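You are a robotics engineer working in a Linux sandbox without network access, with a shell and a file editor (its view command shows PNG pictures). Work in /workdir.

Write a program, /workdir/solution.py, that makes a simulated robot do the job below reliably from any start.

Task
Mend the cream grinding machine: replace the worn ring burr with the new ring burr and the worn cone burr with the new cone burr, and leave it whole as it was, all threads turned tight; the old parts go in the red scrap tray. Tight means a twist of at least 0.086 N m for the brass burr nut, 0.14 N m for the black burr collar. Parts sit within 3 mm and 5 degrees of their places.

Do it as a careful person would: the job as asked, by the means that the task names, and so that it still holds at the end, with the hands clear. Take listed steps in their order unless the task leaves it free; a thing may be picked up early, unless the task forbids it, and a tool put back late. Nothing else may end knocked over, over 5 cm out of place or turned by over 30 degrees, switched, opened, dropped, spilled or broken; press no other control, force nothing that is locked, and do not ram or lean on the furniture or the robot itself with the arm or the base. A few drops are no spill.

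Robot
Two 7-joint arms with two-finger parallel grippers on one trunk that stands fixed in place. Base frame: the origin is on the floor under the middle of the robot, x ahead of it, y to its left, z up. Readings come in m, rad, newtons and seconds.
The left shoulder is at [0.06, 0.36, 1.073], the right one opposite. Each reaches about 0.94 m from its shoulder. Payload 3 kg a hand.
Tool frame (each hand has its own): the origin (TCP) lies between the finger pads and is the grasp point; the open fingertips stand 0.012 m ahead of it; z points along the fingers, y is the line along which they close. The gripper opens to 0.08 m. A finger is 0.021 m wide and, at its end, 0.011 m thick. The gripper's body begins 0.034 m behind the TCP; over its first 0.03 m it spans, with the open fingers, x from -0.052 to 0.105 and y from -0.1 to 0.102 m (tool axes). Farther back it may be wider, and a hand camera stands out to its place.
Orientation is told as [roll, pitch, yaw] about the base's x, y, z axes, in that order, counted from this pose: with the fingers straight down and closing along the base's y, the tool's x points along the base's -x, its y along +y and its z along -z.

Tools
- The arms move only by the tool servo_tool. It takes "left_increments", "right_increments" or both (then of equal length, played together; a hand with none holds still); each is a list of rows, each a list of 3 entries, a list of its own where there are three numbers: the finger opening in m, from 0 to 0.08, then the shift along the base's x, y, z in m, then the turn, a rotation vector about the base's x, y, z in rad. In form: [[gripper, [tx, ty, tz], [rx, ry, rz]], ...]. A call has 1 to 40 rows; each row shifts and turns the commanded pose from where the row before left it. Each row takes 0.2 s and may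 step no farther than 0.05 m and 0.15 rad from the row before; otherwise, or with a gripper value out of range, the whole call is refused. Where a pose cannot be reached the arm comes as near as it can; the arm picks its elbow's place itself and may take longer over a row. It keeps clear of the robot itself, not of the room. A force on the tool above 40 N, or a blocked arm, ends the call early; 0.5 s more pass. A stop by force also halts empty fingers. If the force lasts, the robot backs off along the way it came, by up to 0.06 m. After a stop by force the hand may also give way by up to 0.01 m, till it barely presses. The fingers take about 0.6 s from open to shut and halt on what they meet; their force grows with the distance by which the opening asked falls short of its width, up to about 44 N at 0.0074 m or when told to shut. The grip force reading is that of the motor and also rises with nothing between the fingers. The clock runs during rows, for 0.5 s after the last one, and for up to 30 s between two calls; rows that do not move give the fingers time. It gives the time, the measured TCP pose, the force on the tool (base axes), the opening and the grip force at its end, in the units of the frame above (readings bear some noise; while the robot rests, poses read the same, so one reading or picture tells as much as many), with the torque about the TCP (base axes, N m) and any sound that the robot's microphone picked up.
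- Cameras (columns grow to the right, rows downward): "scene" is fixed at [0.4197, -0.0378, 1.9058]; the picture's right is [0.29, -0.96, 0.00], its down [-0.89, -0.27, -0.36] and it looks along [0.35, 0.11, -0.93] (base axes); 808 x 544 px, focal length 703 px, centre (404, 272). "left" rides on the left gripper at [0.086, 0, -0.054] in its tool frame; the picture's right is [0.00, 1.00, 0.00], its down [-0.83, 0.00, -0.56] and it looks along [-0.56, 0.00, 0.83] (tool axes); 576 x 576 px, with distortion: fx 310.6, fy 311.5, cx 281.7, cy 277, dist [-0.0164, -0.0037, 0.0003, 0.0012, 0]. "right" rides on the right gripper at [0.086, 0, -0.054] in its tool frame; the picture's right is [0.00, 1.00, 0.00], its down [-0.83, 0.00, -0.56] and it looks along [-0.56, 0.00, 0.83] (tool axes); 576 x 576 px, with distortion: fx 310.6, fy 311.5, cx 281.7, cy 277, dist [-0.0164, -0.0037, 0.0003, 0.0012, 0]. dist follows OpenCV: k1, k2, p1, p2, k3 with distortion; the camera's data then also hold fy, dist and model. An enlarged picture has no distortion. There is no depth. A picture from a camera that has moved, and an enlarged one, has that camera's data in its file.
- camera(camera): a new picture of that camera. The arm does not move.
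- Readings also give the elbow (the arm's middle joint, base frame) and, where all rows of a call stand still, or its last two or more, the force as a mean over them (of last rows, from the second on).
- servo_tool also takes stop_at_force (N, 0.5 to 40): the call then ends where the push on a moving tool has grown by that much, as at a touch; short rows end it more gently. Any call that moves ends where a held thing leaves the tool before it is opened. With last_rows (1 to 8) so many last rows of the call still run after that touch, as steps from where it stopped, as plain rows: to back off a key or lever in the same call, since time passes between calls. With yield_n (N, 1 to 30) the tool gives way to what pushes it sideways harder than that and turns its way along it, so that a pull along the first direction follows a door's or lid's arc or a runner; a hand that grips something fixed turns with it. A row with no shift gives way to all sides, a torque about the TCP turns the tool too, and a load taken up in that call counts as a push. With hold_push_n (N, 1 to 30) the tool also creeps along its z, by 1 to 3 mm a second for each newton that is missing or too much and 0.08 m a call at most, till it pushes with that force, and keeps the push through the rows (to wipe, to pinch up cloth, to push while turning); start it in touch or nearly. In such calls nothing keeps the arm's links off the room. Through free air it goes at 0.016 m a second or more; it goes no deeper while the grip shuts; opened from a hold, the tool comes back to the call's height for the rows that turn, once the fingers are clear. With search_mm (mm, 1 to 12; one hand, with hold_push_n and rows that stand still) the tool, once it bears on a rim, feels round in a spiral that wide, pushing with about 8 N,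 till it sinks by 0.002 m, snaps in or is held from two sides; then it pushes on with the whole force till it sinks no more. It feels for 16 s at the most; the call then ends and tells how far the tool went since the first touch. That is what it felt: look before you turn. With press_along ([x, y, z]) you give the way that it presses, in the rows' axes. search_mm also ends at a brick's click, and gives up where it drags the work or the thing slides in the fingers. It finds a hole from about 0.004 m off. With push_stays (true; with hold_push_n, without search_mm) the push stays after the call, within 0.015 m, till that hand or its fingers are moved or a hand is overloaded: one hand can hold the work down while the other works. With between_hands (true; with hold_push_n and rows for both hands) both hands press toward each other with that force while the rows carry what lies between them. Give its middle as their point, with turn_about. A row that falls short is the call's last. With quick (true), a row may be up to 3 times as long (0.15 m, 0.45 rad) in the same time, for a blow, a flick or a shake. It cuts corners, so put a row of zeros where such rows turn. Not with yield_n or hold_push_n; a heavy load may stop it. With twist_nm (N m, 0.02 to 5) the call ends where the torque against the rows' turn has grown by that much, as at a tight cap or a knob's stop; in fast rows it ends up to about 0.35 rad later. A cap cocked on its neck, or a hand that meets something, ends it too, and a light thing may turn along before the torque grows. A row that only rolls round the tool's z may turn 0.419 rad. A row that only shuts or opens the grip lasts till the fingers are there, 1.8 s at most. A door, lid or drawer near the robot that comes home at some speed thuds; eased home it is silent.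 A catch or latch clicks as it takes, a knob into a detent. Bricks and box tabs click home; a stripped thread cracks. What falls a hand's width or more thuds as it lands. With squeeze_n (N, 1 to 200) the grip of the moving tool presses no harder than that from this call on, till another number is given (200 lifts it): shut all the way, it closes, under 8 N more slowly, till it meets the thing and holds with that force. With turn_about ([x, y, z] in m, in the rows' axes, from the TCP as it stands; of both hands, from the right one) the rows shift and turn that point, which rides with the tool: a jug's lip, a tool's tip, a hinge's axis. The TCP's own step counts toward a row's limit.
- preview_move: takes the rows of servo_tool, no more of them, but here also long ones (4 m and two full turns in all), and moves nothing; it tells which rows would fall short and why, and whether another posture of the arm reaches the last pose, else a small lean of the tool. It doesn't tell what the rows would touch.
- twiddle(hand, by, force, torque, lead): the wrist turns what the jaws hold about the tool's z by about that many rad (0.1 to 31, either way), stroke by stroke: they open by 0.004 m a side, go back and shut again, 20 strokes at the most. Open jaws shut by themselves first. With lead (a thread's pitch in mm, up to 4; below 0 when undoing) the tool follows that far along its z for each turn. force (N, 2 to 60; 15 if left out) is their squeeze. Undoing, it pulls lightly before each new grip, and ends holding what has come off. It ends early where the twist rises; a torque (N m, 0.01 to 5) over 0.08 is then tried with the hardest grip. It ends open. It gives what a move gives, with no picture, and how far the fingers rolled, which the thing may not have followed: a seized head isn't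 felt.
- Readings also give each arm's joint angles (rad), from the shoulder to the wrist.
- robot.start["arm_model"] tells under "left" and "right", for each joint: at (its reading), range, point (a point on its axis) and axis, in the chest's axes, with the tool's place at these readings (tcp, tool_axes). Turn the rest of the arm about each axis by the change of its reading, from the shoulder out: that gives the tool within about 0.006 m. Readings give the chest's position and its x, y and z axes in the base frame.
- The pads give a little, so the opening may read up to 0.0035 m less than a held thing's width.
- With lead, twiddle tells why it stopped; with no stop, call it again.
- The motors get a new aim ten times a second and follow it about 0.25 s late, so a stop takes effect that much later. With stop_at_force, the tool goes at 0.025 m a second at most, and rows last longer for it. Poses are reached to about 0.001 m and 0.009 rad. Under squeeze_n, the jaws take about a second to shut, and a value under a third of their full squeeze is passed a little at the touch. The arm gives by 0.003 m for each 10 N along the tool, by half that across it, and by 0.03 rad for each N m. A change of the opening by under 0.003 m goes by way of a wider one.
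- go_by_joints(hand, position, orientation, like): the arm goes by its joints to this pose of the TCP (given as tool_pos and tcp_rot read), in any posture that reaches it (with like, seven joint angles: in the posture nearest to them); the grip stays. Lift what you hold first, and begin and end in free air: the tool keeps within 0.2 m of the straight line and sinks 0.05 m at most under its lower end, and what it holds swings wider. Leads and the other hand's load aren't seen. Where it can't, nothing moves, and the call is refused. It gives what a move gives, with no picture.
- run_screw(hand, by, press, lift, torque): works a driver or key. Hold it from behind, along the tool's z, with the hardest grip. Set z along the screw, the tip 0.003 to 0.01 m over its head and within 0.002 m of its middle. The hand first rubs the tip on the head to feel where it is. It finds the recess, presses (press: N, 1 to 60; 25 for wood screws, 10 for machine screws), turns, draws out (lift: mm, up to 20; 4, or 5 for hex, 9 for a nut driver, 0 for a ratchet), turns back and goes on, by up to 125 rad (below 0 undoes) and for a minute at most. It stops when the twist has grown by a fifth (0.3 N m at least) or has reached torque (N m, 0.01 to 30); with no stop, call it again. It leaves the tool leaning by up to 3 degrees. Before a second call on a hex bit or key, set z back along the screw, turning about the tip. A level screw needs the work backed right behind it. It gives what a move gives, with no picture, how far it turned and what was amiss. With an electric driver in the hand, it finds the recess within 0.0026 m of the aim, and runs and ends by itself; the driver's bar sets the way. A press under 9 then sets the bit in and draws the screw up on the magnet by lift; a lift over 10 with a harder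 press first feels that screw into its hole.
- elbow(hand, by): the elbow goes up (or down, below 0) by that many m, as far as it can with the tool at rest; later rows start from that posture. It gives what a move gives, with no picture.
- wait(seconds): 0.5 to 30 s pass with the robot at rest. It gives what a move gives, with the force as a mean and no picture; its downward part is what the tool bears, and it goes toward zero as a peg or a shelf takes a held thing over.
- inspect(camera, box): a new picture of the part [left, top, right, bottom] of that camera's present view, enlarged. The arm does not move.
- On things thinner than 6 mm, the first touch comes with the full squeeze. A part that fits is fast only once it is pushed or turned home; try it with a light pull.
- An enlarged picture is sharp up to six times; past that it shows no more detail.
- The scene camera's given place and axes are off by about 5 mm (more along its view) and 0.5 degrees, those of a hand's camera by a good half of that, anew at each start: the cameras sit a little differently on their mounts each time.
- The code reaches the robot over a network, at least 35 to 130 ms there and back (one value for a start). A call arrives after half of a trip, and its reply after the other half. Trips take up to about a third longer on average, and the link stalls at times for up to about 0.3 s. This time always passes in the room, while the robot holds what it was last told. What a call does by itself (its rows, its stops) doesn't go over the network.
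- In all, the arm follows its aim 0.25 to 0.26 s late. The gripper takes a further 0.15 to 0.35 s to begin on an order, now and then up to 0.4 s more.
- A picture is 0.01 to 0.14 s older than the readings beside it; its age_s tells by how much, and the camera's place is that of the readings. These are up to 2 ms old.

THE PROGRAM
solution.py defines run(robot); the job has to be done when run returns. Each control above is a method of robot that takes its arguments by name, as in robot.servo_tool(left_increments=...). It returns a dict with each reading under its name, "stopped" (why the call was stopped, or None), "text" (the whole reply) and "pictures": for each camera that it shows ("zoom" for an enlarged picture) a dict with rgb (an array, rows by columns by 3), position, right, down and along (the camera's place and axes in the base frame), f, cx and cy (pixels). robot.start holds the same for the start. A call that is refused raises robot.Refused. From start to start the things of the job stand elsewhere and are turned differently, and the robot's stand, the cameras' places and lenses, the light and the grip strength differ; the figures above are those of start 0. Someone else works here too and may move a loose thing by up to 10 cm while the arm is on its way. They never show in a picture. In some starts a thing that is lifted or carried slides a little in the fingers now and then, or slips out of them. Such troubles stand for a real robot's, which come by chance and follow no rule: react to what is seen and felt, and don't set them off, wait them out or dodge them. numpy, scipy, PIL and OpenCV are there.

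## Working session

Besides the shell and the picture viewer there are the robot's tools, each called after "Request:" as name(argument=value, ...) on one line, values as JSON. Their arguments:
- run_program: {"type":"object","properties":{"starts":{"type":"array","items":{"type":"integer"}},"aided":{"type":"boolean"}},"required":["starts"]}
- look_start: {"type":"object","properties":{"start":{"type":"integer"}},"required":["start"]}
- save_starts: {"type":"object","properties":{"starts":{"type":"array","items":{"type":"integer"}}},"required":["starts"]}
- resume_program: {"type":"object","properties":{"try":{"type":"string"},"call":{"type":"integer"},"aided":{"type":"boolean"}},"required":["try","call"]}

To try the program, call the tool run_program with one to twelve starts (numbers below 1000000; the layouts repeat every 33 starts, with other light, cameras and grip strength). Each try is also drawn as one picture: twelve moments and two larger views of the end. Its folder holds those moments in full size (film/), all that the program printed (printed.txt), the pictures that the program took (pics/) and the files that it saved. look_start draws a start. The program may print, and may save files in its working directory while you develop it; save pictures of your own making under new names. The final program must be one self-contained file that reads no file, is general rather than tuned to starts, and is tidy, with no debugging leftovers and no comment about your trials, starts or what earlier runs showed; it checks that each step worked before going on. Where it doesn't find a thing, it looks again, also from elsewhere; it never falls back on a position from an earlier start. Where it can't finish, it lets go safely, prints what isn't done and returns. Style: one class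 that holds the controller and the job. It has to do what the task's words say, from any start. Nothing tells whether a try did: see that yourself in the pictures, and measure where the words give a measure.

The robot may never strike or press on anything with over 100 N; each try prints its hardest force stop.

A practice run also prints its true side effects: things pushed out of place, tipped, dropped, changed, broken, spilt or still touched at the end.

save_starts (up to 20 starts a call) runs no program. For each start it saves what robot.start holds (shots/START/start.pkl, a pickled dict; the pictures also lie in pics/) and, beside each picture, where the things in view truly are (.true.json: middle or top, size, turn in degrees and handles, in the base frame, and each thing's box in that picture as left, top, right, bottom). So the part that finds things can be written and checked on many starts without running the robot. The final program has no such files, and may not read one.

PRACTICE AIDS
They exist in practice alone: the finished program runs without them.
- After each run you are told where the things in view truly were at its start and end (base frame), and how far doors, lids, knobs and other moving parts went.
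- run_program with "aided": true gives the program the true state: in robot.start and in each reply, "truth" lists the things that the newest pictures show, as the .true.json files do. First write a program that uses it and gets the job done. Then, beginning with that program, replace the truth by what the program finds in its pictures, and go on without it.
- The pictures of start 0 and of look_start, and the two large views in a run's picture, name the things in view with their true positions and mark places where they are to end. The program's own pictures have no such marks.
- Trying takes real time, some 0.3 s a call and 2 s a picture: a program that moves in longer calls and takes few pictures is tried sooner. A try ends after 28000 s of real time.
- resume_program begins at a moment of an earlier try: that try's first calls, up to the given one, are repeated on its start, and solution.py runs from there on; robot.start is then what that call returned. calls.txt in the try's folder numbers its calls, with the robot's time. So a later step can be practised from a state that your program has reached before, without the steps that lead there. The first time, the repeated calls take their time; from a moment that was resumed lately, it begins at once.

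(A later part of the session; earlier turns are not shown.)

```bash
cd /workdir && cat src/00_head.py src/10_motion.py
```

```text
"""Change the ring burr and the cone burr of the grinding machine.

A tool pose is [x, y, z, roll, pitch, yaw] in the base frame, with the yaw not wrapped.
Every part is round, so its place is the middle of its foot and the direction of its axis.
Things are found by laying their known outlines on the edges of a picture.
"""
import itertools

import cv2
import numpy as np
from scipy.spatial.transform import Rotation

HANDS = ("left", "right")
UP = np.array([0.0, 0.0, 1.0])
TOOL_DOWN = np.diag([-1.0, 1.0, -1.0])
ROW_TIME = 0.2

# The robot, in m and rad.
ARM_LENGTH, WRIST_BACK, WRIST_SIDE = 0.7194, 0.207, 0.088
YAW_RANGE = {"left": (-3.45, 1.9), "right": (-1.9, 3.45)}  # from the line shoulder - hand
LOW_PITCH_RANGE = (-0.45, 0.9)  # how far the hand can lean close to a table
FINGER_TIP, PALM, WALL_OPENING = 0.012, 0.034, 0.02
HAND_BODY = np.array([point for xs, half_y, count, zs in (
    ((-0.025, 0.0, 0.025), 0.102, 11, (-0.034,)),  # the gripper's body
    ((-0.039, 0.039), 0.102, 11, (-0.051,)),
    ((-0.047, 0.047), 0.102, 11, (-0.067,)),
    ((-0.052, 0.052), 0.102, 11, (-0.083, -0.103)),
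    ((-0.052,), 0.021, 3, (-0.048, -0.064)),  # its plug
    ((0.088, 0.102), 0.021, 3, (-0.052,)),  # the camera
    ((0.06, 0.078, 0.116), 0.021, 3, (-0.071, -0.09)),
    ((-0.056, 0.0, 0.056), 0.09, 5, (-0.125, -0.155)),  # the wrist
) for point in itertools.product(xs, np.linspace(-half_y, half_y, count), zs)])
UPRIGHT = [(0.0, 0.0)]  # choices of the tool's roll and pitch
SLIGHT = UPRIGHT + [(0.0, -0.15), (0.0, 0.15), (-0.15, 0.0), (0.15, 0.0)]
PITCHED = [(0.0, pitch / 10) for pitch in range(-5, 6)]
LEANING = [(roll / 10, pitch / 10) for roll in range(-2, 3) for pitch in range(-6, 7)]

# Parts, in m and N m. grip: height of the TCP over the foot; width: between the pads;
# seat: height of the foot over the machine's foot; clear: the same where it is just free of
# the machine; pitch and turns: its thread; twists: that to tighten it with, and that to check
# it with; bore: radius of its opening at the top; mouth: that of the opening in its foot.
SHAPES = {
    "hopper": dict(radius=0.029, height=0.070, grip=0.043, width=0.058, seat=0.140, clear=0.157),
    "collar": dict(radius=0.030, height=0.038, grip=0.024, width=0.060, seat=0.114, clear=0.157,
                   bore=0.0245, pitch=0.002, turns=2, twists=(0.22, 0.17)),
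    "ring": dict(radius=0.023, height=0.024, grip=0.0235, width=0.046, seat=0.112, clear=0.157,
                 bore=0.016, mouth=0.0175),
    "nut": dict(radius=0.0105, height=0.016, grip=0.0148, width=0.020, seat=0.139, clear=0.150,
                mouth=0.0038, pitch=0.001, turns=6, twists=(0.16, 0.11)),
    "cone": dict(radius=0.016, height=0.024, grip=0.026, width=0.020, seat=0.115, clear=0.150),
}
OLD_BUILD = ("worn cone", "nut", "worn ring", "collar", "hopper")
NEW_BUILD = ("new cone", "nut", "new ring", "collar", "hopper")
BARE_MACHINE = [("seat", 0.112), ("shaft", 0.112)]

# Half sections in mm: radius, height, and how the circle at that corner shows in a picture.
HIDDEN, SHARP, ROUNDED = range(3)
PROFILES = {
    "hopper": ((0, 0, 0), (24.2, 0.5, 1), (24.2, 12, 0), (29, 22, 2), (29, 62.4, 1), (29, 68.5, 1),
               (27.5, 70, 1), (0, 70, 0)),
    "collar": ((27, 0, 0), (29.8, 0, 1), (29.8, 37, 1), (28.9, 38, 1), (25.5, 38, 1), (24.5, 37, 1),
               (24.5, 26, 0), (19, 26, 1), (19, 22, 1), (27, 22, 0)),
    "ring": ((17, 0, 0), (23, 0.5, 1), (23, 23.5, 1), (16, 24, 0), (12, 10, 0)),
    "nut": ((0, 12, 0), (3, 12, 0), (3, 0.8, 1), (3.8, 0, 1), (9.5, 0, 1), (10.4, 0.8, 1),
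            (10.5, 11.7, 2), (8.95, 15, 1), (0, 16, 0)),
    "cone": ((4.4, 0, 0), (15.5, 0, 1), (15.8, 4.2, 2), (9, 12, 0), (8, 24, 0), (4.4, 24, 1)),
    "seat": ((0, 0, 0), (27, 0, 1), (27, 9, 1), (26, 10, 1), (24.4, 10, 1), (23.3, 9, 1),
             (23.3, 1, 0), (0, 1, 0)),
    "shaft": ((0, 0, 0), (11.9, 2.8, 1), (4, 3, 1), (4, 25, 1), (3, 25, 1), (3, 35, 1), (2, 36, 1),
              (0, 36, 0)),
}
# Brightness, redness and blueness against those of the board: the mean and its spread.
TINTS = {
    "new": ((-0.15, -0.10, 0.20), (0.45, 0.05, 0.07)),
    "worn": ((-1.35, 0.23, -0.01), (0.45, 0.15, 0.1)),
    "nut": ((-0.65, 0.13, -0.56), (0.45, 0.08, 0.16)),
    "collar": ((-1.35, -0.04, 0.08), (0.4, 0.09, 0.14)),
    "hopper": ((-1.0, 0.10, 0.07), (0.35, 0.12, 0.1)),
}
# Boxes of the machine round its shaft (the spout is at -x): x from and to, y from and to, height.
MACHINE_BOXES = ((-0.054, 0.051, -0.056, 0.051, 0.112), (-0.089, 0.053, -0.053, 0.053, 0.013),
                 (-0.082, -0.05, -0.012, 0.012, 0.104))
# Boxes to keep out of, round the board: middle, half sizes and height.
SURROUNDINGS = (((0.7, 0, 0), (0.5, 2.0), 0.26), ((0, -1.06, 0), (2.0, 0.5), 2.0))
BOARD_HALF, BOARD_THICKNESS = (0.155, 0.34), 0.012
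TRAY_HALF, TRAY_HEIGHT, TRAY_FLOOR = (0.05, 0.07), 0.026, 0.004


def rotation(pose):
    return Rotation.from_euler("xyz", np.asarray(pose)[..., 3:])


def tool_axes(pose):
    """Matrices whose columns are the tool's x, y and z in the base frame."""
    return rotation(pose).as_matrix() @ TOOL_DOWN


def raised(pose, height):
    pose = np.array(pose, float)
    pose[..., 2] += height
    return pose


def turned(angle):
    """The matrix of a turn about the vertical."""
    cos, sin = np.cos(angle), np.sin(angle)
    return np.array([[cos, -sin, 0.0], [sin, cos, 0.0], [0.0, 0.0, 1.0]])


def standing(axis):
    """The least turn that takes the vertical to this axis, as a matrix."""
    normal = np.cross(UP, axis)
    size = np.linalg.norm(normal)
    normal = normal / size if size > 1e-9 else np.array([1.0, 0.0, 0.0])
    return Rotation.from_rotvec(normal * np.arctan2(size, axis[2])).as_matrix()


def lean_of(axis):
    return np.arctan2(np.hypot(*axis[:2]), axis[2])


def askew(axis):
    """The pitch by which an axis, given in the tool frame, leans when the tool points down."""
    return np.arctan2(-axis[..., 0], -axis[..., 2])


def lattice(halves, step):
    """Points a step apart that fill a box round the origin."""
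    lines = [step * np.arange(-int(half / step), int(half / step) + 1) for half in halves]
    return np.stack(np.meshgrid(*lines, indexing="ij"), -1).reshape(-1, len(lines))


def within(points, middle, yaw, halves):
    """Which of the points lie over a level rectangle."""
    return np.all(np.abs((points - middle) @ turned(yaw))[..., :2] < halves, -1)


def beyond(first, second):
    """Signed distance from a corner, given those from its two faces."""
    return np.sqrt(np.maximum(first, 0) ** 2 + np.maximum(second, 0) ** 2) \
        + np.minimum(np.maximum(first, second), 0)


def clearance(points, obstacles):
    """Signed distance from each point to the nearest obstacle."""
    x, y, z = np.moveaxis(points, -1, 0).copy()
    nearest = np.full(np.shape(z), np.inf)
    for middle, halves, yaw, rounding, top in obstacles:
        ahead, aside, cos, sin = x - middle[0], y - middle[1], np.cos(yaw), np.sin(yaw)
        flat = beyond(np.abs(cos * ahead + sin * aside) - halves[0],
                      np.abs(cos * aside - sin * ahead) - halves[1])
        nearest = np.minimum(nearest, beyond(flat - rounding, z - top))
    return nearest


def kind_of(name):
    return name.split()[-1]


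def shape_of(name):
    return SHAPES[kind_of(name)]


def size_of(name):
    """The radius of the ball round a part."""
    return np.hypot(shape_of(name)["radius"], shape_of(name)["height"] / 2)


def middle_of(name, foot, axis):
    return foot + axis * shape_of(name)["height"] / 2


def gape(name):
    """The opening with which the fingers go round a part."""
    return shape_of(name)["width"] + 0.02


def headroom(name):
    """How high to carry a part over things, as it may slide down in the fingers."""
    return 0.012 + 0.28 * shape_of(name)["height"]


def stack_of(names):
    """Parts at their seats, as pieces for an outline."""
    return [(kind_of(name), shape_of(name)["seat"]) for name in names]


def quarter_turns(name, lean):
    """How a part let go with this lean settles: upright (0), on its side (1) or its head (2)."""
    tipping = np.arctan2(shape_of(name)["radius"], shape_of(name)["height"] / 2)
    return np.digitize(lean, (0.75 * tipping, np.pi - tipping))


def resting(name, spot, axis):
    """The foot and axis with which a part comes to rest when it is let go over a spot like this."""
    shape, turns = shape_of(name), quarter_turns(name, lean_of(axis))
    if turns != 1:
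        return (raised(spot, shape["height"]), -UP) if turns else (spot, UP)
    axis = axis * (1, 1, 0) / np.hypot(*axis[:2])
    return raised(spot, shape["radius"]) - axis * shape["height"] / 2, axis


def surface(name, foot, axis):
    """Points round the corners of a part."""
    angles = np.linspace(0, 2 * np.pi, 16, endpoint=False)
    points = [np.c_[r * np.cos(angles), r * np.sin(angles), z + 0 * angles]
              for r, z, _ in PROFILES[kind_of(name)]]
    return foot + np.vstack(points) / 1000 @ standing(axis).T
    # ------------------------------------------------------------------ moving

    def azimuth(self, hand, place):
        offset = np.asarray(place)[..., :2] - self.shoulder[hand][:2]
        return np.arctan2(offset[..., 1], offset[..., 0])

    def measured(self, hand):
        """The hand's pose as read, with the yaw unwrapped by the last joint."""
        pose = np.r_[self.now[hand + "_tool_pos"], self.now[hand + "_tcp_rot"]]
        last_joint = self.now[hand + "_joint angles"][6]
        rough = self.azimuth(hand, pose) + (last_joint if hand == "left" else -last_joint)
        pose[5] += 2 * np.pi * np.round((rough - pose[5]) / (2 * np.pi))
        return pose

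    def servo(self, hand, poses, **options):
        """Play one row for each pose. Returns why the arm stopped short, or None."""
        for first in range(0, len(poses), 40):
            way = np.array([self.aim[hand], *poses[first:first + 40]])
            shifts = np.diff(np.round(way[:, :3], 4), axis=0)
            turns = (rotation(way[1:]) * rotation(way[:-1]).inv()).as_rotvec()
            rows = [[self.opening[hand], np.round(s, 4).tolist(), np.round(t, 5).tolist()]
                    for s, t in zip(shifts, turns)]
            reply = self.robot.servo_tool(**{hand + "_increments": rows}, **options)
            self.now.update(reply)
            stop = reply["stopped"] or ("out of reach" if "out of reach" in reply["text"] else None)
            if not stop:
                self.aim[hand] = way[-1]
                continue
            here = self.measured(hand)
            line = way[-1] - way[0]
            if "row's line" in stop and np.any(line[:3]):
                here = way[0] + line * ((here - way[0])[:3] @ line[:3]) / (line[:3] @ line[:3])
            self.aim[hand] = here
            return stop
        return None

    def travel(self, hand, goals, speed=0.2, turn=0.14, settle=1, **options):
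        """Go straight from goal to goal, then stand still for some rows."""
        poses, at = [], self.aim[hand]
        for goal in np.atleast_2d(goals):
            change = goal - at
            rows = max(np.linalg.norm(change[:3]) / (speed * ROW_TIME),
                       np.linalg.norm(change[3:]) / turn)
            rows = int(np.ceil(rows - 1e-6))
            poses += [at + change * (k + 1) / rows for k in range(rows)]
            at = goal
        return self.servo(hand, poses + [at] * settle, **options)

    def tuck_elbow(self, hand):
        """Raise the elbow if it has swung outwards."""
        wrist = self.wrist(hand, self.aim[hand]) - self.shoulder[hand]
        outward = np.cross(UP, wrist) / np.hypot(*wrist[:2]) * np.sign(self.shoulder[hand][1])
        if (self.now[hand + "_elbow"] - self.shoulder[hand]) @ outward > 0.045:
            self.now.update(self.robot.elbow(hand=hand, by=0.1))

    def feel(self, hand, height, force=3.0, speed=0.012):
        """Go up or down by this height. True if the hand met something on the way."""
        goal = raised(self.aim[hand], height)
        return self.travel(hand, goal, speed, settle=0, stop_at_force=force) is not None

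    def home_in(self, hand, goal, tolerance):
        return not self.travel(hand, goal, 0.08, settle=2) and self.trim(hand, goal, tolerance)

    def trim(self, hand, goal, tolerance):
        """Steer the measured pose onto the goal against the joints' friction. False if stopped."""
        for gain in (0.8, 0.6, 0.6, 0.5):
            error = goal - self.measured(hand)
            if np.linalg.norm(error[:2]) < tolerance and np.abs(error[2:5]).max() < 0.008 \
                    and abs(error[2]) < 0.001:
                break
            if self.travel(hand, self.aim[hand] + gain * error):
                return False
        return True

    def set_fingers(self, hand, opening, **options):
        self.opening[hand] = float(np.clip(opening, 0.0, 0.08))
        self.servo(hand, [self.aim[hand]], **options)
        return self.now[hand + "_width"]

    def grip(self, hand, name, squeeze=30):
        """Shut the fingers. True if what they hold is as wide as the part."""
        self.set_fingers(hand, 0.0, squeeze_n=squeeze)
        for _ in range(3):
            if self.now[hand + "_grasp_force"] > 0.6 * min(squeeze, 30):
                break
            self.servo(hand, [self.aim[hand]] * 2)
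        return self.holds(hand, name)

    def holds(self, hand, name):
        shape = shape_of(name)
        least, most = shape["width"], 2 * shape["radius"]
        if self.slanted[hand]:
            least, most = min(least, shape["height"]), 2 * size_of(name)
        return least - 0.004 < self.now[hand + "_width"] < most + 0.003

    def release(self, hand):
        if self.held[hand] == "hopper":
            self.hopper_yaw += self.aim[hand][5]
        self.held[hand] = None
        self.set_fingers(hand, self.now[hand + "_width"] + 0.012)

    def force(self, hand):
        """The mean force on the resting tool."""
        self.servo(hand, [self.aim[hand]] * 3)
        return np.array(self.now[hand + "_mean force"])

    def feel_round(self, hand, width):
        """Press the held part down lightly and feel for the way in."""
        self.servo(hand, [self.aim[hand]] * 2, hold_push_n=8, search_mm=width)
        self.aim[hand] = self.measured(hand)
```

```bash
cd /workdir && cat src/20_plan.py
```

```text
    # ------------------------------------------------------------------ room and reach

    def wrist(self, hand, poses):
        """Where the wrist is when it is turned towards the shoulder."""
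        along = tool_axes(poses)[..., 2]
        flange = poses[..., :3] - WRIST_BACK * along
        inward = self.shoulder[hand] - flange
        inward -= along * np.sum(inward * along, -1, keepdims=True)
        return flange + WRIST_SIDE * inward / np.linalg.norm(inward, axis=-1, keepdims=True)

    def reach(self, hand, poses):
        """How much arm length is to spare in each pose."""
        return ARM_LENGTH - np.linalg.norm(self.wrist(hand, poses) - self.shoulder[hand], axis=-1)

    def within_reach(self, hand, poses):
        """The poses, drawn towards the shoulder as far as needed."""
        poses = np.array(poses)
        inward = self.shoulder[hand][:2] - poses[..., :2]
        inward /= np.linalg.norm(inward, axis=-1, keepdims=True)
        for _ in range(5):
            poses[..., :2] += inward * np.maximum(0.004 - self.reach(hand, poses), 0)[..., None]
        return poses

    def fitters(self):
        """The hands that can work straight over the shaft."""
        poses = np.array([[*raised(self.machine, height), 0, 0, 0] for height in (0.13, 0.225)])
        return [hand for hand in HANDS if self.reach(hand, poses).min() > 0.004]

    def turns_of(self, hand, place, count=23):
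        return self.azimuth(hand, place) + np.linspace(*YAW_RANGE[hand], count)

    @staticmethod
    def hand_points(poses, opening):
        """Points on the fingers and on the rest of the hand, for each pose."""
        fingers = [(x, side * (opening / 2 + thick * part), z)
                   for z, thick in ((FINGER_TIP, 0.011), (-0.008, 0.017), (-0.022, 0.027))
                   for x in (-0.0105, 0.0, 0.0105) for side in (-1, 1) for part in (0, 1)]
        axes = np.swapaxes(tool_axes(poses), 1, 2)
        return [poses[:, None, :3] + points @ axes for points in (np.array(fingers), HAND_BODY)]

    def load_points(self, hand, poses):
        """Points on the held part, for each pose."""
        points = surface(self.held[hand], *self.in_hand[hand])
        return poses[:, None, :3] + points @ np.swapaxes(tool_axes(poses), 1, 2)

    def lowest(self, hand, poses):
        """The height of the lowest point of the held part and the fingers, for each pose."""
        fingers = self.hand_points(poses, shape_of(self.held[hand])["width"])[0]
        return np.hstack([self.load_points(hand, poses), fingers])[..., 2].min(1)

    def on_board(self, points):
        """Points given in the board's frame, in the base frame."""
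        return self.board + points @ turned(self.board_yaw).T

    def ground(self, points):
        """The height of the table, the board, the tray's floor or the machine at each point."""
        level = np.full(np.shape(points)[:-1], self.machine[2])
        if self.board is not None:
            level[~within(points, self.board, self.board_yaw, BOARD_HALF)] -= BOARD_THICKNESS
        if self.tray is not None:
            level[within(points, self.tray, self.tray_yaw, TRAY_HALF)] = self.tray[2] + TRAY_FLOOR
        for middle, halves, yaw, _, top in self.machine_boxes()[1::-1]:
            level[within(points, middle, yaw, halves)] = top
        return level

    def machine_boxes(self):
        return [(self.machine + turned(self.machine_yaw) @ ((a + b) / 2, (c + d) / 2, 0),
                 ((b - a) / 2, (d - c) / 2), self.machine_yaw, 0, self.machine[2] + top)
                for a, b, c, d, top in MACHINE_BOXES]

    def obstacles(self, without=()):
        """Upright rounded boxes: middle, half sizes, yaw, rounding and top."""
        found = self.machine_boxes()
        found += [(self.machine, (0, 0), 0, radius, self.machine[2] + top)
                  for radius, top in ((0.028, 0.122), (0.004, 0.149))]
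        parts = {name: (raised(self.machine, shape_of(name)["seat"]), UP) for name in self.fitted}
        parts.update({name: (foot, UP) for name, foot in self.perched.items()}, **self.loose)
        for name, (foot, axis) in parts.items():
            if name not in without:
                radius = shape_of(name)["radius"]
                found += [(end, (0, 0), 0, radius, end[2] + radius * np.hypot(*axis[:2]))
                          for end in (foot, foot + axis * shape_of(name)["height"])]
        if self.tray is not None:
            for k, side in itertools.product((0, 1), (-1, 1)):
                halves, offset = np.array(TRAY_HALF), np.zeros(3)
                offset[k], halves[k] = side * (halves[k] - 0.002), 0.002
                found.append((self.tray + turned(self.tray_yaw) @ offset, halves, self.tray_yaw, 0,
                              self.tray[2] + TRAY_HEIGHT))
        return found + [(point, (0, 0), 0, 0.035, point[2]) for point in self.blocked]

    def surroundings(self):
        """Obstacles for what stands behind the board and beside the table."""
        middle, yaw = self.machine if self.board is None else self.board, self.board_yaw
        return [(middle + turned(yaw) @ offset, halves, yaw, 0, middle[2] + top)
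                for offset, halves, top in SURROUNDINGS]

    def room(self, hand, poses, opening, target=None, laden=False):
        """The least gap between the arm (with its load) and the things round it, for each pose.

        The hand may touch the target."""
        poses = np.atleast_2d(poses)
        fingers, body = self.hand_points(poses, opening)
        others = self.obstacles(without=(target,)) + self.surroundings()
        footing = surface(target, *self.loose[target])[:, 2].min() if target in self.loose else 0.0
        higher = [obstacle for obstacle in others if obstacle[-1] > footing + 0.003]
        gaps = [clearance(fingers, higher).min(1), clearance(body, others).min(1),
                body[..., 2].min(1) - self.machine[2]]
        if target:  # nothing else may come between the pads
            swept = [self.hand_points(poses, opening - 0.005 * k)[0] for k in range(1, 5)]
            gaps.append(clearance(np.hstack(swept), higher).min(1) + 0.002)
        wrist = self.wrist(hand, poses)[:, None]
        elbow = self.shoulder[hand] + (wrist - self.shoulder[hand]) * 0.4 + 0.04 * UP
        hinge = np.cross(elbow - wrist, tool_axes(poses)[:, None, :, 2])
        hinge /= np.linalg.norm(hinge, axis=-1, keepdims=True)
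        bone = wrist + (elbow - wrist) * np.linspace(0, 0.6, 5)[:, None]
        forearm = np.hstack([bone + hinge * side for side in (-0.07, 0.0, 0.07)])
        gaps += [clearance(forearm, others).min(1) - 0.06,
                 forearm[..., 2].min(1) - self.machine[2] - 0.06]
        if laden:
            gaps.append(clearance(self.load_points(hand, poses), others).min(1))
        return np.min(gaps, 0)

    def poses_at(self, hand, name, foot, tilts=UPRIGHT):
        """Poses in which the hand holds a part that stands at this foot."""
        shape = shape_of(name)
        poses = np.array([[*raised(foot, shape["grip"]), *tilt, yaw]
                          for tilt in tilts for yaw in self.turns_of(hand, foot)])
        poses[:, 2] += 0.007 * np.abs(np.sin(poses[:, 4]))
        tips = self.hand_points(poses, gape(name))[0][..., 2].min(1)
        return raised(poses, np.maximum(foot[2] + 0.002 - tips, 0))

    def placing_poses(self, hand, spot, tilts):
        """Poses in which the held part is down on this spot."""
        poses = np.array([[0, 0, 0, *tilt, yaw]
                          for tilt in tilts for yaw in self.turns_of(hand, spot)])
        middles = self.load_points(hand, poses)[..., :2].mean(1)
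        poses[:, :3] = spot - np.c_[middles, self.lowest(hand, poses)]
        return poses

    def merits(self, hand, poses, opening, target=None, laden=False, cost=None):
        """How handy each of the poses is: minus infinity if it will not do."""
        if cost is None:
            cost = np.abs(poses[:, 3:5]) @ (0.05, 0.03) + 0.004 * poses[:, 3:5].any(1)
        for failed in self.failed_poses[hand]:
            alike = np.linalg.norm((poses - failed) / np.repeat([0.012, 0.4], 3), axis=1) < 1
            cost = cost + 0.02 * alike
        spare = np.minimum(self.reach(hand, poses), self.reach(hand, raised(poses, 0.06)))
        room, possible = np.zeros(len(poses)), (spare > 0.004) & np.isfinite(cost)
        if possible.any():
            room[possible] = self.room(hand, poses[possible], opening, target, laden)
        merit = np.minimum(room, 0.018) + 0.3 * np.minimum(spare, 0.015) - cost \
            - 0.0006 * np.abs(poses[:, 5] - self.azimuth(hand, poses))
        return np.where(room < 0.003, -np.inf, merit)

    def handiest(self, hand, poses, *conditions, **more):
        """The best of the poses: (merit, pose), or None if none will do."""
        merit = self.merits(hand, poses, *conditions, **more)
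        return (merit.max(), poses[np.argmax(merit)]) if np.isfinite(merit.max()) else None

    def pick_pose(self, hand, name):
        """How the hand can best get at a loose part: (merit, pose), or None."""
        foot, axis = self.loose[name]
        if lean_of(axis) > 0.1:
            return self.tilted_pose(hand, name, foot, axis)
        for tilts in (UPRIGHT, PITCHED, LEANING):
            option = self.handiest(hand, self.poses_at(hand, name, foot, tilts), gape(name), name)
            if option and option[0] > (0.009 if tilts is UPRIGHT else 0.0):
                break
        return option

    def awkward_pose(self, hand, name):
        """Like pick_pose, with any grip that will hold, for a part that is hemmed in."""
        return self.tilted_pose(hand, name, *self.loose[name], hemmed_in=True)

    def tilted_pose(self, hand, name, foot, axis, hemmed_in=False):
        """How to grip a part that is not upright or is hemmed in: (merit, pose), or None.

        Best is a grip square to its axis, so that a turn about the closing line rights it."""
        shape = shape_of(name)
        yaws = self.turns_of(hand, foot)
        low, high = yaws[[0, -1]]
        bearing, quarters = np.arctan2(axis[1], axis[0]), np.pi / 2 * np.arange(-6, 7)
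        offsets, rolls = [0j], [0.0]  # an offset goes along the tool's x and, imaginary, its z
        if hemmed_in:
            offsets, rolls = [0, -0.005j, -0.004, 0.004], [0.0, -0.2, 0.2]
            yaws = np.r_[yaws, bearing + quarters, self.machine_yaw + quarters]
        elif lean_of(axis) < 3.0:
            yaws = bearing + quarters[::2]
        pitches = np.clip([lean_of(axis), -lean_of(axis), *np.linspace(-0.8, 1, 19)], -0.8, 1)
        shifts, offsets, *turns = map(np.ravel, np.meshgrid(
            np.array([0.0, -0.2, 0.2]) * shape["height"], offsets, rolls, pitches,
            yaws[(low <= yaws) & (yaws <= high)]))
        poses = np.c_[(foot + np.outer(shape["grip"] - 0.006 + shifts, axis), *turns)]
        near = self.reach(hand, poses) > -0.015
        if not near.any():
            return None
        poses, shifts, offsets = poses[near], shifts[near], offsets[near]
        axes = tool_axes(poses)
        corners = (surface(name, foot, axis) - poses[:, None, :3]) @ axes
        offsets -= 1j * np.maximum(-corners[..., 2].min(1) - PALM - 0.002, 0)
        middles = (corners[..., 1].max(1) + corners[..., 1].min(1)) / 2
        poses[:, :3] += np.sum(axes * np.c_[offsets.real, middles, offsets.imag - 0.006][:, None], 2)
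        tips, body = self.hand_points(poses, gape(name))
        lift = np.maximum(np.max(self.ground(tips) + 0.002 - tips[..., 2], 1),
                          self.machine[2] + 0.005 - body[..., 2].min(1)).clip(0)
        poses[:, 2] += lift
        spine = foot + np.outer(np.arange(0.001, shape["height"] - 0.0015, 0.001), axis)
        spine = np.abs((spine - poses[:, None, :3]) @ axes)
        covered = 0.001 * np.sum((spine[..., 0] < 0.0095) & (spine[..., 2] < 0.011), 1)
        held_axis = axis @ axes
        lean, slant = askew(held_axis), np.abs(held_axis[:, 1])
        remains = np.abs(lean + np.clip(-lean, *LOW_PITCH_RANGE))
        remains = np.arccos(np.cos(remains) * np.hypot(held_axis[:, 0], held_axis[:, 2]) / 1.0001)
        cost = 0.012 * np.abs(lean) + 0.004 * (np.abs(lean) > 0.01) + 0.03 * remains \
            + 0.03 * quarter_turns(name, remains) + lift + 2 * np.abs(offsets) \
            + 0.5 * np.abs(shifts) + 0.1 * slant * (1 - slant) + 0.03 * np.abs(poses[:, 3]) \
            + 3 * np.maximum(0.008 - covered, 0)
        unfit = (np.ptp(corners[..., 1], axis=1) > gape(name) - 0.008) | (covered < 0.003) \
            | (slant > (0.8 if "bore" in shape else 1.1))
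        return self.handiest(hand, poses, gape(name), name, cost=np.where(unfit, np.inf, cost))

    def in_the_way(self, name):
        """Another loose part that helps to keep both hands from this one, or None."""
        parts = self.loose
        others = [other for other in parts if other != name and not self.in_tray(other)
                  and any(self.pick_pose(hand, other) for hand in HANDS)]
        others.sort(key=lambda other: np.linalg.norm(parts[other][0] - parts[name][0]))
        for group in (g for count in (1, 2, 3) for g in itertools.combinations(others[:3], count)):
            self.loose = {other: parts[other] for other in parts if other not in group}
            free = any(self.pick_pose(h, name) or self.awkward_pose(h, name) for h in HANDS)
            self.loose = parts
            if free:
                return group[0]
        return None

    def wall_pose(self, hand, name):
        """How the hand best pinches the near wall of a hollow part: (least gap, pose), or None."""
        shape = shape_of(name)
        foot, axis = self.loose[name]
        if "bore" not in shape or lean_of(axis) > 0.1:
            return None
        turns = self.poses_at(hand, name, foot, lattice((0.5, 0.5), 0.16))[:, 3:]
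        for step in (0.1, 0.05, 0.025, 0.012, 0.006):
            poses = np.c_[0 * turns, turns]
            closing, along = np.moveaxis(tool_axes(poses), -1, 0)[1:]
            closing = closing * np.sign(closing @ (self.shoulder[hand] - foot))[:, None]
            poses[:, :3] = raised(foot, shape["height"] - 0.006) - FINGER_TIP * along \
                + WALL_OPENING / 2 * closing + (shape["bore"] - 0.007) * closing * (1, 1, 0)
            gaps = np.min([self.reach(hand, poses), self.room(hand, poses, WALL_OPENING, name),
                           self.hand_points(poses, WALL_OPENING)[0][..., 2].min(1) - foot[2]], 0)
            best = np.argsort(0.001 * np.abs(turns[:, :2]).sum(1) - np.minimum(gaps, 0.01))[:10]
            turns = (turns[best, None] + lattice((1, 1, 1), 1) * step).reshape(-1, 3)
        gap, pose = gaps[best[0]], poses[best[0]]
        return (gap, pose) if gap > 0 and self.drag_way(hand, name, pose) is not None else None

    def drag_way(self, hand, name, pose):
        """The shift by which the hand, from this pose, takes a part out into the open."""
        foot, radius = self.loose[name][0], shape_of(name)["radius"]
        spots, merit = self.spot_merits(name, [hand])
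        others = self.obstacles(without=(name,))
        for k in np.argsort(np.linalg.norm(spots - foot, axis=1) - 2 * merit):
            shifts = np.linspace(0, 1, 12)[:, None] * (spots[k] - foot)
            poses = pose + np.c_[shifts, 0 * shifts]
            gaps = np.array([clearance(foot + shifts + 0.005 * UP, others) - radius,
                             self.reach(hand, poses), self.room(hand, poses, WALL_OPENING, name)])
            if np.all(gaps >= np.minimum(gaps[:, :1], 0.005) - 0.0002):
                return shifts[-1]
        return None

    def righting_pitches(self, hand):
        """Pitches of the tool at which the held part can be set down, the best first."""
        axis = self.in_hand[hand][1]
        lean = askew(axis)
        if abs(lean) < 0.1 or abs(axis[1]) > 0.8:
            return [0.0, -0.15, 0.15]
        return np.clip(-lean, *LOW_PITCH_RANGE) + np.sign(lean) * np.array([0.0, 0.15, 0.3, 0.5])

    def bare_board(self, name, gap):
        """Places on the board at which a part stands this far from all else."""
        radius = shape_of(name)["radius"]
        halves = np.array(BOARD_HALF) - radius - 0.01
        spots = self.on_board(lattice((*halves, 0.0), 0.012))
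        spots = spots[~within(spots, self.tray, self.tray_yaw, TRAY_HALF)]
        others = self.obstacles(without=(name,)) + self.surroundings()
        gaps = clearance(raised(spots, 0.005), others) - radius
        return spots[gaps > gap], gaps[gaps > gap]

    def spot_merits(self, name, takers):
        """Places to set a part down at, and how well each keeps it out of the way."""
        shape = shape_of(name)
        spots, gaps = self.bare_board(name, 0.012)
        merit = np.minimum(gaps, 0.075) - 0.1 * np.linalg.norm(spots - self.machine, axis=1)
        for other, (foot, _) in self.loose.items():
            if other == name or (self.in_tray(other) and name != "hopper"):
                continue
            wanted = 0.17 if "hopper" in (name, other) else 0.1
            merit -= 0.5 * np.maximum(wanted - np.linalg.norm(spots - foot, axis=1), 0)
            options = [option for option in (self.pick_pose(h, other) for h in HANDS) if option]
            if options and not self.in_tray(other):
                pose = max(options, key=lambda option: option[0])[1]
                points = np.hstack(self.hand_points(pose[None], 0.08))[0]
                points = points[points[:, 2] < self.machine[2] + shape["height"] + 0.01]
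                near = np.linalg.norm(spots[:, None, :2] - points[:, :2], axis=2).min(1, initial=1)
                merit[near < shape["radius"] + 0.015] -= 0.1
        tcp = np.c_[raised(spots, shape["grip"]), np.zeros((len(spots), 3))]
        spare = {hand: self.reach(hand, tcp) for hand in HANDS}
        if len(self.fitters()) == 1 and name in OLD_BUILD and name in NEW_BUILD:
            merit -= np.maximum(np.minimum(*spare.values()) + 0.04, 0)  # where burrs change hands
        merit[np.max([spare[hand] for hand in takers], 0) < 0.012] -= 1.0
        return spots, merit

    def ease_of_fetching(self, name, foot, axis, takers):
        """The merit of the best pose in which one of the takers could get at a part here."""
        options = [self.tilted_pose(hand, name, foot, axis) if axis[2] < 1 else
                   self.handiest(hand, self.poses_at(hand, name, foot), gape(name))
                   for hand in takers]
        return max([option[0] for option in options if option], default=-0.25)

    def free_spot(self, hand, name, takers):
        """The pose in which to set the held part down so that one of the takers can fetch it."""
        held_axis = self.in_hand[hand][1]
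        apart, takers = (0.01, takers) if lean_of(-held_axis) < 0.1 else (0.04, HANDS)
        spots, merit = self.spot_merits(name, takers)
        best = (-np.inf, None)
        for rank, pitch in enumerate(self.righting_pitches(hand)):
            tried, found = [], 0
            for k in np.argsort(-merit):
                if any(np.linalg.norm(spots[k] - spot) < apart for spot in tried):
                    continue
                poses = self.placing_poses(hand, spots[k], [(0.0, pitch)])
                here = self.merits(hand, poses, gape(name), cost=0.0)
                if not np.isfinite(here.max()):
                    continue
                for j in [j for j in np.argsort(-here) if np.isfinite(here[j])]:
                    foot, axis = resting(name, spots[k], tool_axes(poses[j]) @ held_axis)
                    later = self.ease_of_fetching(name, foot, axis, takers)
                    option = (merit[k] + 2 * (here[j] + later) - 0.1 * (rank > 0), poses[j])
                    best = max(best, option, key=lambda each: each[0])
                    if abs(axis[2]) == 1:  # on its end, the yaw makes no difference
                        break
                tried.append(spots[k])
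                found += 1 if later > -0.25 else 0.1
                if found >= 12:
                    break
            if best[0] > -0.1:
                break
        return best[1]

    def tray_pose(self, hand, name):
        """The pose in which to set a worn part into the tray, or None if there is none."""
        shape = shape_of(name)
        opening = shape["width"] + 0.012
        first = not any(self.in_tray(other) for other in self.loose)
        options = []
        for spot in lattice((0.019, 0.037, 0.0), 0.009):
            foot = raised(self.tray + turned(self.tray_yaw) @ spot, TRAY_FLOOR)
            poses = self.placing_poses(hand, foot, SLIGHT)
            option = self.handiest(hand, poses, opening, laden=True)
            if option:
                options.append((option[0] + first * abs(spot[1]), option[1]))
        return max(options, key=lambda option: option[0])[1] if options else None

    def in_tray(self, name):
        if name not in self.loose:
            return False
        middle = middle_of(name, *self.loose[name])
        return within(middle, self.tray, self.tray_yaw, np.array(TRAY_HALF) - 0.012)

    def way(self, hand, goal):
        """Poses that lead from where the hand is to over the goal, as high as needed."""
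        start, load = self.aim[hand], self.held[hand]
        opening = max(self.opening[hand], self.now[hand + "_width"])
        share = np.linspace(0, 1, 25)
        progress = share * np.linalg.norm((goal - start) * [1, 1, 0, 0.1, 0.1, 0.1])
        at_ends = self.room(hand, np.array([start, goal]), opening, laden=bool(load))

        def is_free(way, growth):
            """Whether the room grows from what it is at the ends to what is wanted."""
            needed = np.min(at_ends + growth * np.c_[progress, progress[::-1]], 1) - 0.001
            needed = np.minimum(needed, headroom(load) if load else 0.018)
            return np.all(self.room(hand, way, opening, laden=bool(load)) >= needed)

        ceiling = self.machine[2] + 0.45
        for level in np.arange(min(start[2], goal[2], ceiling - 0.01), ceiling, 0.01):
            ends = np.array([start, goal])
            ends[:, 2] = np.maximum(ends[:, 2], level)
            ends = self.within_reach(hand, ends)
            line = ends[0] + np.outer(share, ends[1] - ends[0])
            way = self.within_reach(hand, line)
            if is_free(way, 0.3):
                break
        gone = share[::2] * np.hypot(*(goal - start)[:2])
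        for flat, slope in itertools.product((0.12, 0.08, 0.04, 0.0), (1, 3)) if load else ():
            # A part is carried low where it can be, and comes in level.
            sinking = np.maximum(slope * (gone[::-1] - flat), np.minimum(gone[::-1], 0.005))
            heights = np.minimum(start[2] + slope * gone, goal[2] + sinking)
            heights = np.minimum(np.interp(share, share[::2], heights), way[:, 2])
            lower = self.within_reach(hand, raised(way, heights - way[:, 2]))
            if is_free(lower, 0.1):
                way = lower
                break
        return ends if np.allclose(way, line, atol=0.001) else way[::2]

    def go(self, hand, goal):
        """Rise, cross over and sink to the goal. False if that was cut short or a part was lost."""
        other, load = HANDS[hand == "left"], self.held[hand]
        if load and not self.holds(hand, load):
            return False
        if np.linalg.norm(self.aim[other][:3] - self.rest[other][:3]) > 0.02 \
                and goal is not self.rest[hand]:
            self.go(other, self.rest[other])
        self.tuck_elbow(hand)
        way = self.way(hand, goal)
        if load is None:
            return self.travel(hand, [*way, goal], speed=0.22, settle=2) is None
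        stop = self.travel(hand, way, 0.15, settle=0) or self.travel(hand, goal, 0.06, settle=2)
        return stop is None and self.holds(hand, load)
```

```bash
cd /workdir && cat src/40_job.py src/80_run.py
```

```text
    # ------------------------------------------------------------------ threads

    def roll(self, hand, angle, pitch, rate=0.35, **options):
        """Turn about the shaft (anticlockwise above 0) and follow the thread."""
        goal = self.aim[hand] + [0, 0, pitch * angle / (2 * np.pi), 0, 0, angle]
        return self.travel(hand, goal, turn=rate, **options)

    def regrip(self, hand, name, yaw, squeeze=30):
        """Let go of a threaded part, turn the hand back and grip again."""
        self.release(hand)
        self.roll(hand, yaw - self.aim[hand][5], 0.0, rate=0.41)
        self.trim(hand, np.r_[self.machine[:2], self.measured(hand)[2], 0, 0, yaw], 0.0007)
        return self.grip(hand, name, squeeze)

    def comes_free(self, hand, pull=5.0):
        """Pull lightly. True if the part follows; otherwise the hand is back where it was."""
        before = self.aim[hand]
        if not self.feel(hand, 0.006, force=pull, speed=0.008) and self.force(hand)[2] > -4.0:
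            return True
        self.travel(hand, before, speed=0.02)
        return False

    def unscrew(self, hand, name, tight):
        """Undo the gripped part. True once it is off its thread and still held."""
        shape = shape_of(name)
        low, high = self.turns_of(hand, self.machine, 2)
        if not tight and self.comes_free(hand, 9.0):
            return True
        self.roll(hand, 0.7 if tight else 0.3, shape["pitch"], rate=0.1, settle=0)
        for _ in range(2 * shape["turns"] + 3):
            jammed = self.roll(hand, high - self.aim[hand][5], shape["pitch"], twist_nm=0.3)
            if not self.holds(hand, name):
                return False
            if self.comes_free(hand, 9.0 if jammed else 5.0):
                return True
            if not self.regrip(hand, name, low):
                return False
        return False

    def screw_down(self, hand, name):
        """Run the gripped part, which rests on its thread, down and tighten it."""
        shape = shape_of(name)
        low, high = self.turns_of(hand, self.machine, 2)
        self.travel(hand, raised(self.aim[hand], -0.001), speed=0.005)
        for stroke in range(2 * shape["turns"] + 3):
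            stop = self.roll(hand, low - self.aim[hand][5], shape["pitch"], rate=0.3,
                             twist_nm=0.6 * shape["twists"][-1])
            if stroke == 0 and self.comes_free(hand):
                return False
            if not self.regrip(hand, name, high, 200 if stop else 30):
                return False
            if stop and self.tighten(hand, name):
                return True
        return False

    def tighten(self, hand, name):
        """Turn on slowly, as far as the pads allow. True if new grips meet the twist at once."""
        shape = shape_of(name)
        start = self.aim[hand][5]
        wanted, least = shape["twists"]
        for twist, angle in ((wanted, 0.8), (least, 0.25)) * 2:
            stop = self.roll(hand, -angle, shape["pitch"], rate=0.03, twist_nm=twist)
            self.regrip(hand, name, start, 200)
            if twist == least and "torque" not in (stop or ""):
                return False
        print(f"the {name} holds against a twist of {least} N m or more")
        return True

    # ------------------------------------------------------------------ handling the parts

    def take(self, hand, name, foot, axis):
        """Note that the hand has a part. Unless the pads hold it at a slant, they centre it."""
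        pose = self.measured(hand)
        foot, axis = np.array([foot - pose[:3], axis]) @ tool_axes(pose)
        squared = abs(axis[1]) < 0.7 and self.now[hand + "_width"] < shape_of(name)["width"] + 0.001
        if squared or not self.slanted[hand]:
            foot[1] = axis[1] = 0.0
        self.held[hand], self.in_hand[hand] = name, (foot, axis / np.linalg.norm(axis))
        self.loose.pop(name, None)
        self.perched.pop(name, None)
        if name == "hopper":
            self.hopper_yaw -= pose[5]

    def feel_down(self, hand, name, pose):
        """From over a part, feel down to this pose. True if nothing was in the way."""
        shape = shape_of(name)
        free = self.home_in(hand, np.r_[pose[:2], self.aim[hand][2], pose[3:]], 0.001)
        for height in (shape["height"] - shape["grip"] + FINGER_TIP + 0.006, 0.0):
            change = pose[2] + height - self.measured(hand)[2]
            free = free and not self.feel(hand, change, 4.0, 0.025) \
                and self.trim(hand, raised(pose, height), 0.0008)
        if not free:
            self.failed_poses[hand].append(pose)
            self.blocked.append(raised(self.aim[hand][:3], -FINGER_TIP))
        return free

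    def back_up(self, hand):
        self.travel(hand, self.within_reach(hand, raised(self.aim[hand], 0.06)), 0.06, settle=2)

    def close_on(self, hand, name, pose, squeeze=30):
        """From over a part, feel down to this pose and grip. True if the fingers have it."""
        axis = self.loose[name][1] if name in self.loose else UP
        self.slanted[hand] = abs(axis @ tool_axes(pose)[:, 1]) > 0.21
        self.opening[hand] = gape(name)
        if self.feel_down(hand, name, pose):
            if self.grip(hand, name, squeeze):
                return True
            self.failed_poses[hand].append(pose)
            self.set_fingers(hand, gape(name))
        self.back_up(hand)
        return False

    def lift_off(self, hand, name):
        """Take the topmost part off the machine, so that it hangs in the hand above it."""
        shape = shape_of(name)
        threaded = "pitch" in shape
        tight = name in self.fitted
        if tight:
            self.place_machine(hand)
            self.fitted.remove(name)
            self.perched[name] = raised(self.machine, shape["seat"])
        yaw = self.azimuth(hand, self.machine) + (YAW_RANGE[hand][0] if threaded else 0.0)
        pose = np.r_[raised(self.perched[name], shape["grip"]), 0, 0, yaw]
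        self.set_fingers(hand, gape(name))
        if not self.go(hand, self.within_reach(hand, raised(pose, 0.05))) \
                or not self.close_on(hand, name, pose, 200 if threaded else 30):
            return
        top = self.machine[2] + shape["clear"] + shape["grip"] + 0.012
        if (threaded and not self.unscrew(hand, name, tight)) \
                or self.feel(hand, top - self.aim[hand][2], force=12.0, speed=0.025):
            self.set_fingers(hand, gape(name))
            self.feel(hand, top - self.aim[hand][2], force=12.0, speed=0.025)
            return
        self.take(hand, name, raised(self.measured(hand)[:3], -shape["grip"]), UP)

    def approach(self, hand, name, plan, opening):
        """Go over a loose part and look at it again. Gives the planned pose, or None."""
        self.set_fingers(hand, max(opening, 0.05))
        for _ in range(3):
            option = plan(hand, name)
            foot, axis = self.loose[name]
            if option is None:
                return None
            if not self.go(hand, raised(option[1], 0.06)):
                self.failed_poses[hand].append(option[1])
                return None
            if not self.look_at(hand, name, foot, axis, 0.004):
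                eye, middle = self.lens_at(hand, self.aim[hand])["eye"], middle_of(name, foot, axis)
                return None if self.in_sight(eye, middle, (name,), 0.008) else option[1]
            moved, tilted = np.array(self.loose[name]) - (foot, axis)
            pose = option[1] + np.r_[moved, 0, 0, 0]
            if np.linalg.norm(moved) < 0.005 and np.linalg.norm(tilted) < 0.1 \
                    and min(self.room(hand, pose, opening, name)[0], self.reach(hand, pose)) > 0:
                return pose
        return None

    def pick(self, hand, name, plan):
        """Pick a loose part up, unless it is no longer where it was."""
        pose = self.approach(hand, name, plan, gape(name))
        if pose is not None and self.close_on(hand, name, pose):
            height = 0.09 if self.in_tray(name) else 0.03
            self.take(hand, name, *self.loose[name])
            self.travel(hand, self.within_reach(hand, raised(self.aim[hand], height)), speed=0.06)

    def drag(self, hand, name, plan):
        """Take a hollow part that no hand gets round by its wall, and out into the open."""
        pose = self.approach(hand, name, plan, WALL_OPENING)
        shift = None if pose is None else self.drag_way(hand, name, pose)
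        if shift is None:
            return
        self.set_fingers(hand, WALL_OPENING)
        if self.feel_down(hand, name, pose):
            self.set_fingers(hand, 0.0, squeeze_n=10)
            goal = self.aim[hand] + np.r_[shift, 0, 0, 0]
            self.travel(hand, [raised(self.aim[hand], 0.003), raised(goal, 0.003), goal], 0.025,
                        stop_at_force=8.0)
            self.set_fingers(hand, WALL_OPENING + 0.004)
            shift = (self.measured(hand) - pose)[:3] * (1, 1, 0)
            self.loose[name] = (self.loose[name][0] + shift, UP)
        self.back_up(hand)

    def set_down(self, hand, name, pose):
        """Lower the held part in this pose till it stands, and let go. True if it came to that."""
        spot = self.load_points(hand, pose[None])[0].mean(0)
        spot[2] = self.ground(spot)

        def height():
            return self.lowest(hand, self.measured(hand)[None])[0] - spot[2]

        if not self.go(hand, raised(pose, 0.04)):
            return False
        self.look_in_hand(hand)
        shift = spot - self.load_points(hand, self.measured(hand)[None])[0].mean(0)
        over = self.aim[hand] + np.r_[shift[:2], 0, 0, 0, 0]
        self.travel(hand, self.within_reach(hand, over), 0.06)
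        self.feel(hand, -height() - 0.012, speed=0.015)
        if self.holds(hand, name) and height() > 0.005:
            self.look_in_hand(hand)
        if not self.holds(hand, name):
            return False
        if height() > 0.008:
            print(f"something is in the way of the {name}")
            self.blocked.append(raised(self.aim[hand][:3], -FINGER_TIP))
            self.back_up(hand)
            return False
        self.loose[name] = resting(name, spot, tool_axes(self.aim[hand]) @ self.in_hand[hand][1])
        self.release(hand)
        self.back_up(hand)
        return True

    def fit(self, hand, name):
        """Put the held part on the machine. It stays in the hand if it will not go on."""
        shape = shape_of(name)
        threaded = "pitch" in shape
        pose = np.r_[raised(self.machine, shape["clear"] + shape["grip"]), 0, 0,
                     self.azimuth(hand, self.machine)]
        if lean_of(-self.in_hand[hand][1]) > 0.1 \
                or not self.go(hand, self.within_reach(hand, raised(pose, headroom(name)))) \
                or lean_of(self.look_in_hand(hand)[1]) > 0.07:
            return
        yaws = self.turns_of(hand, self.machine, 100)
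        if threaded:
            pose[5] = yaws[-1]
        elif name == "hopper":
            pose[5] = yaws[np.argmax(np.cos(yaws + self.hopper_yaw))]
        self.roll(hand, pose[5] - self.aim[hand][5], 0.0, rate=0.25)
        pose[:3] = raised(self.machine, shape["clear"]) - tool_axes(pose) @ self.in_hand[hand][0]
        self.home_in(hand, raised(pose, 0.002), 0.0004)
        if not self.holds(hand, name):
            return
        landing = shape["seat"] + shape.get("pitch", 0) * shape.get("turns", 0)
        home = pose[2] - shape["clear"] + landing
        for attempt in range(4):
            self.feel(hand, home - 0.008 - self.aim[hand][2], force=5.0)
            if self.holds(hand, name) and self.measured(hand)[2] > home + 0.002:
                foot, _ = self.look_in_hand(hand)
                home = self.measured(hand)[2] - foot[2] + self.machine[2] + landing
            short = self.measured(hand)[2] - home
            if not self.holds(hand, name) or short < 0.002 or attempt == 3:
                break
            self.feel_round(hand, 3)
        if self.holds(hand, name) and short > 0.003:
            self.feel(hand, pose[2] + 0.015 - self.aim[hand][2], force=15.0, speed=0.025)
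            if self.holds(hand, name) and self.measured(hand)[2] > pose[2]:
                return
        secured = not threaded or (self.holds(hand, name) and self.screw_down(hand, name))
        self.release(hand)
        self.back_up(hand)
        self.find_on_machine(hand, name, secured)

    def where(self, name):
        if name in self.fitted:
            return "machine"
        if name in self.perched:
            return "shaft"
        if name not in self.loose:
            return None
        if self.loose[name][0][2] > self.machine[2] + 0.09:
            return "housing"
        return "tray" if self.in_tray(name) else "board"

    def find(self, hand, name):
        """After an attempt to move a part, see where it is now."""
        if self.where(name) in ("board", "tray") \
                and self.look_at(hand, name, *self.loose[name], 0.004):
            return
        near = self.loose.pop(name)[0] if name in self.loose else self.measured(hand)[:3]
        if np.hypot(*(near - self.machine)[:2]) > 0.07 or not self.find_on_machine(hand, name):
            self.search(name, np.r_[near[:2], self.ground(near)])

    def fetch(self, name, goal, takers):
        """Try to get a part into a hand, if possible that of a taker. Gives the hand."""
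        if self.where(name) in ("machine", "shaft"):
            hand = self.fitters()[-1]
            self.lift_off(hand, name)
            return hand
        for plan, act in ((self.pick_pose, self.pick), (self.wall_pose, self.drag),
                          (self.awkward_pose, self.pick)):
            options = {hand: plan(hand, name) for hand in HANDS}
            merits = {hand: option[0] + 0.01 * (hand in takers)
                      - 0.02 * abs(option[1][1] - self.shoulder[hand][1])
                      for hand, option in options.items() if option}
            if merits:
                hand = max(merits, key=merits.get)
                if goal == "machine" and hand in takers:
                    self.place_machine(hand)
                act(hand, name, plan)
                return hand
        other = self.in_the_way(name)
        if other:
            self.move(other, "board")
        else:
            print(f"neither hand can get at the {name} where it seems to be")
            self.dead_ends.append(self.loose.pop(name)[0])
        return takers[0]

    def put_down(self, hand, takers, scrap=False):
        """Set the held part into the tray if it is scrap and can be, or else on the board.

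        False if it slipped out of the hand first."""
        name = self.held[hand]
        for _ in range(4):
            if not self.holds(hand, name):
                print(f"the {name} slipped out of the {hand} hand")
                self.release(hand)
                return False
            pose = self.tray_pose(hand, name) if scrap else None
            pose = self.free_spot(hand, name, takers) if pose is None else pose
            if pose is not None and self.set_down(hand, name, pose):
                return True
        raise RuntimeError(f"there is no room to set the {name} down")

    def move(self, name, goal):
        """Take a part once towards the "board", "tray" or "machine", and see where it is."""
        takers = ["right"] if goal == "tray" else self.fitters()
        hand = self.fetch(name, goal, takers)
        if self.held[hand] and goal == "machine" and hand in takers:
            self.fit(hand, name)
            if self.where(name):
                return
        scrap = goal == "tray" and hand in takers
        fell = self.held[hand] and not self.put_down(hand, takers, scrap)
        surprised, self.blocked = bool(self.blocked), []
        self.find(hand, name)
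        if surprised:
            self.take_stock()
        if fell and self.where(name) == goal == "tray" \
                and (self.pick_pose("right", name) or self.awkward_pose("right", name)):
            self.move(name, goal)  # to lay it there properly

    def bring(self, name, goal):
        """Get a part to its goal, whatever happens on the way."""
        for _ in range(12):
            if self.where(name) != goal:
                self.move(name, goal)
        if self.where(name) != goal:
            raise RuntimeError(f"the {name} did not get to the {goal}")

    def undone(self):
        goals = {"worn ring": "tray", "worn cone": "tray", **dict.fromkeys(NEW_BUILD, "machine")}
        return {name: goal for name, goal in goals.items() if self.where(name) != goal}

    def mend(self):
        self.survey()
        for name in reversed(OLD_BUILD):
            self.bring(name, "tray" if name.startswith("worn") else "board")
        for name in NEW_BUILD:
            self.bring(name, "machine")
        self.take_stock()
        for name, goal in self.undone().items():
            self.bring(name, goal)

    def withdraw(self, hand):
        """Let go safely of what the hand may hold, and take it clear of the work."""
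        try:
            if self.held[hand]:
                self.put_down(hand, [hand])
        except RuntimeError:
            self.feel(hand, self.machine[2] - self.aim[hand][2], speed=0.02)
        if self.opening[hand] == 0:
            self.release(hand)
            self.back_up(hand)
        if not self.go(hand, self.rest[hand]):
            self.back_up(hand)
            self.go(hand, self.rest[hand])

    def run(self):
        try:
            self.mend()
            checked = True
        except (RuntimeError, self.robot.Refused) as trouble:
            print("stopped:", trouble)
            checked = False
        if self.machine is not None:
            for hand in sorted(HANDS, key=lambda hand: self.held[hand] is None):
                self.withdraw(hand)
        missing = ", ".join(f"the {name} to the {goal}" for name, goal in self.undone().items())
        print("the machine is mended" if checked and not missing else
              "not done: " + (missing or "the last look over the work"))


def run(robot):
    BurrChange(robot).run()
```

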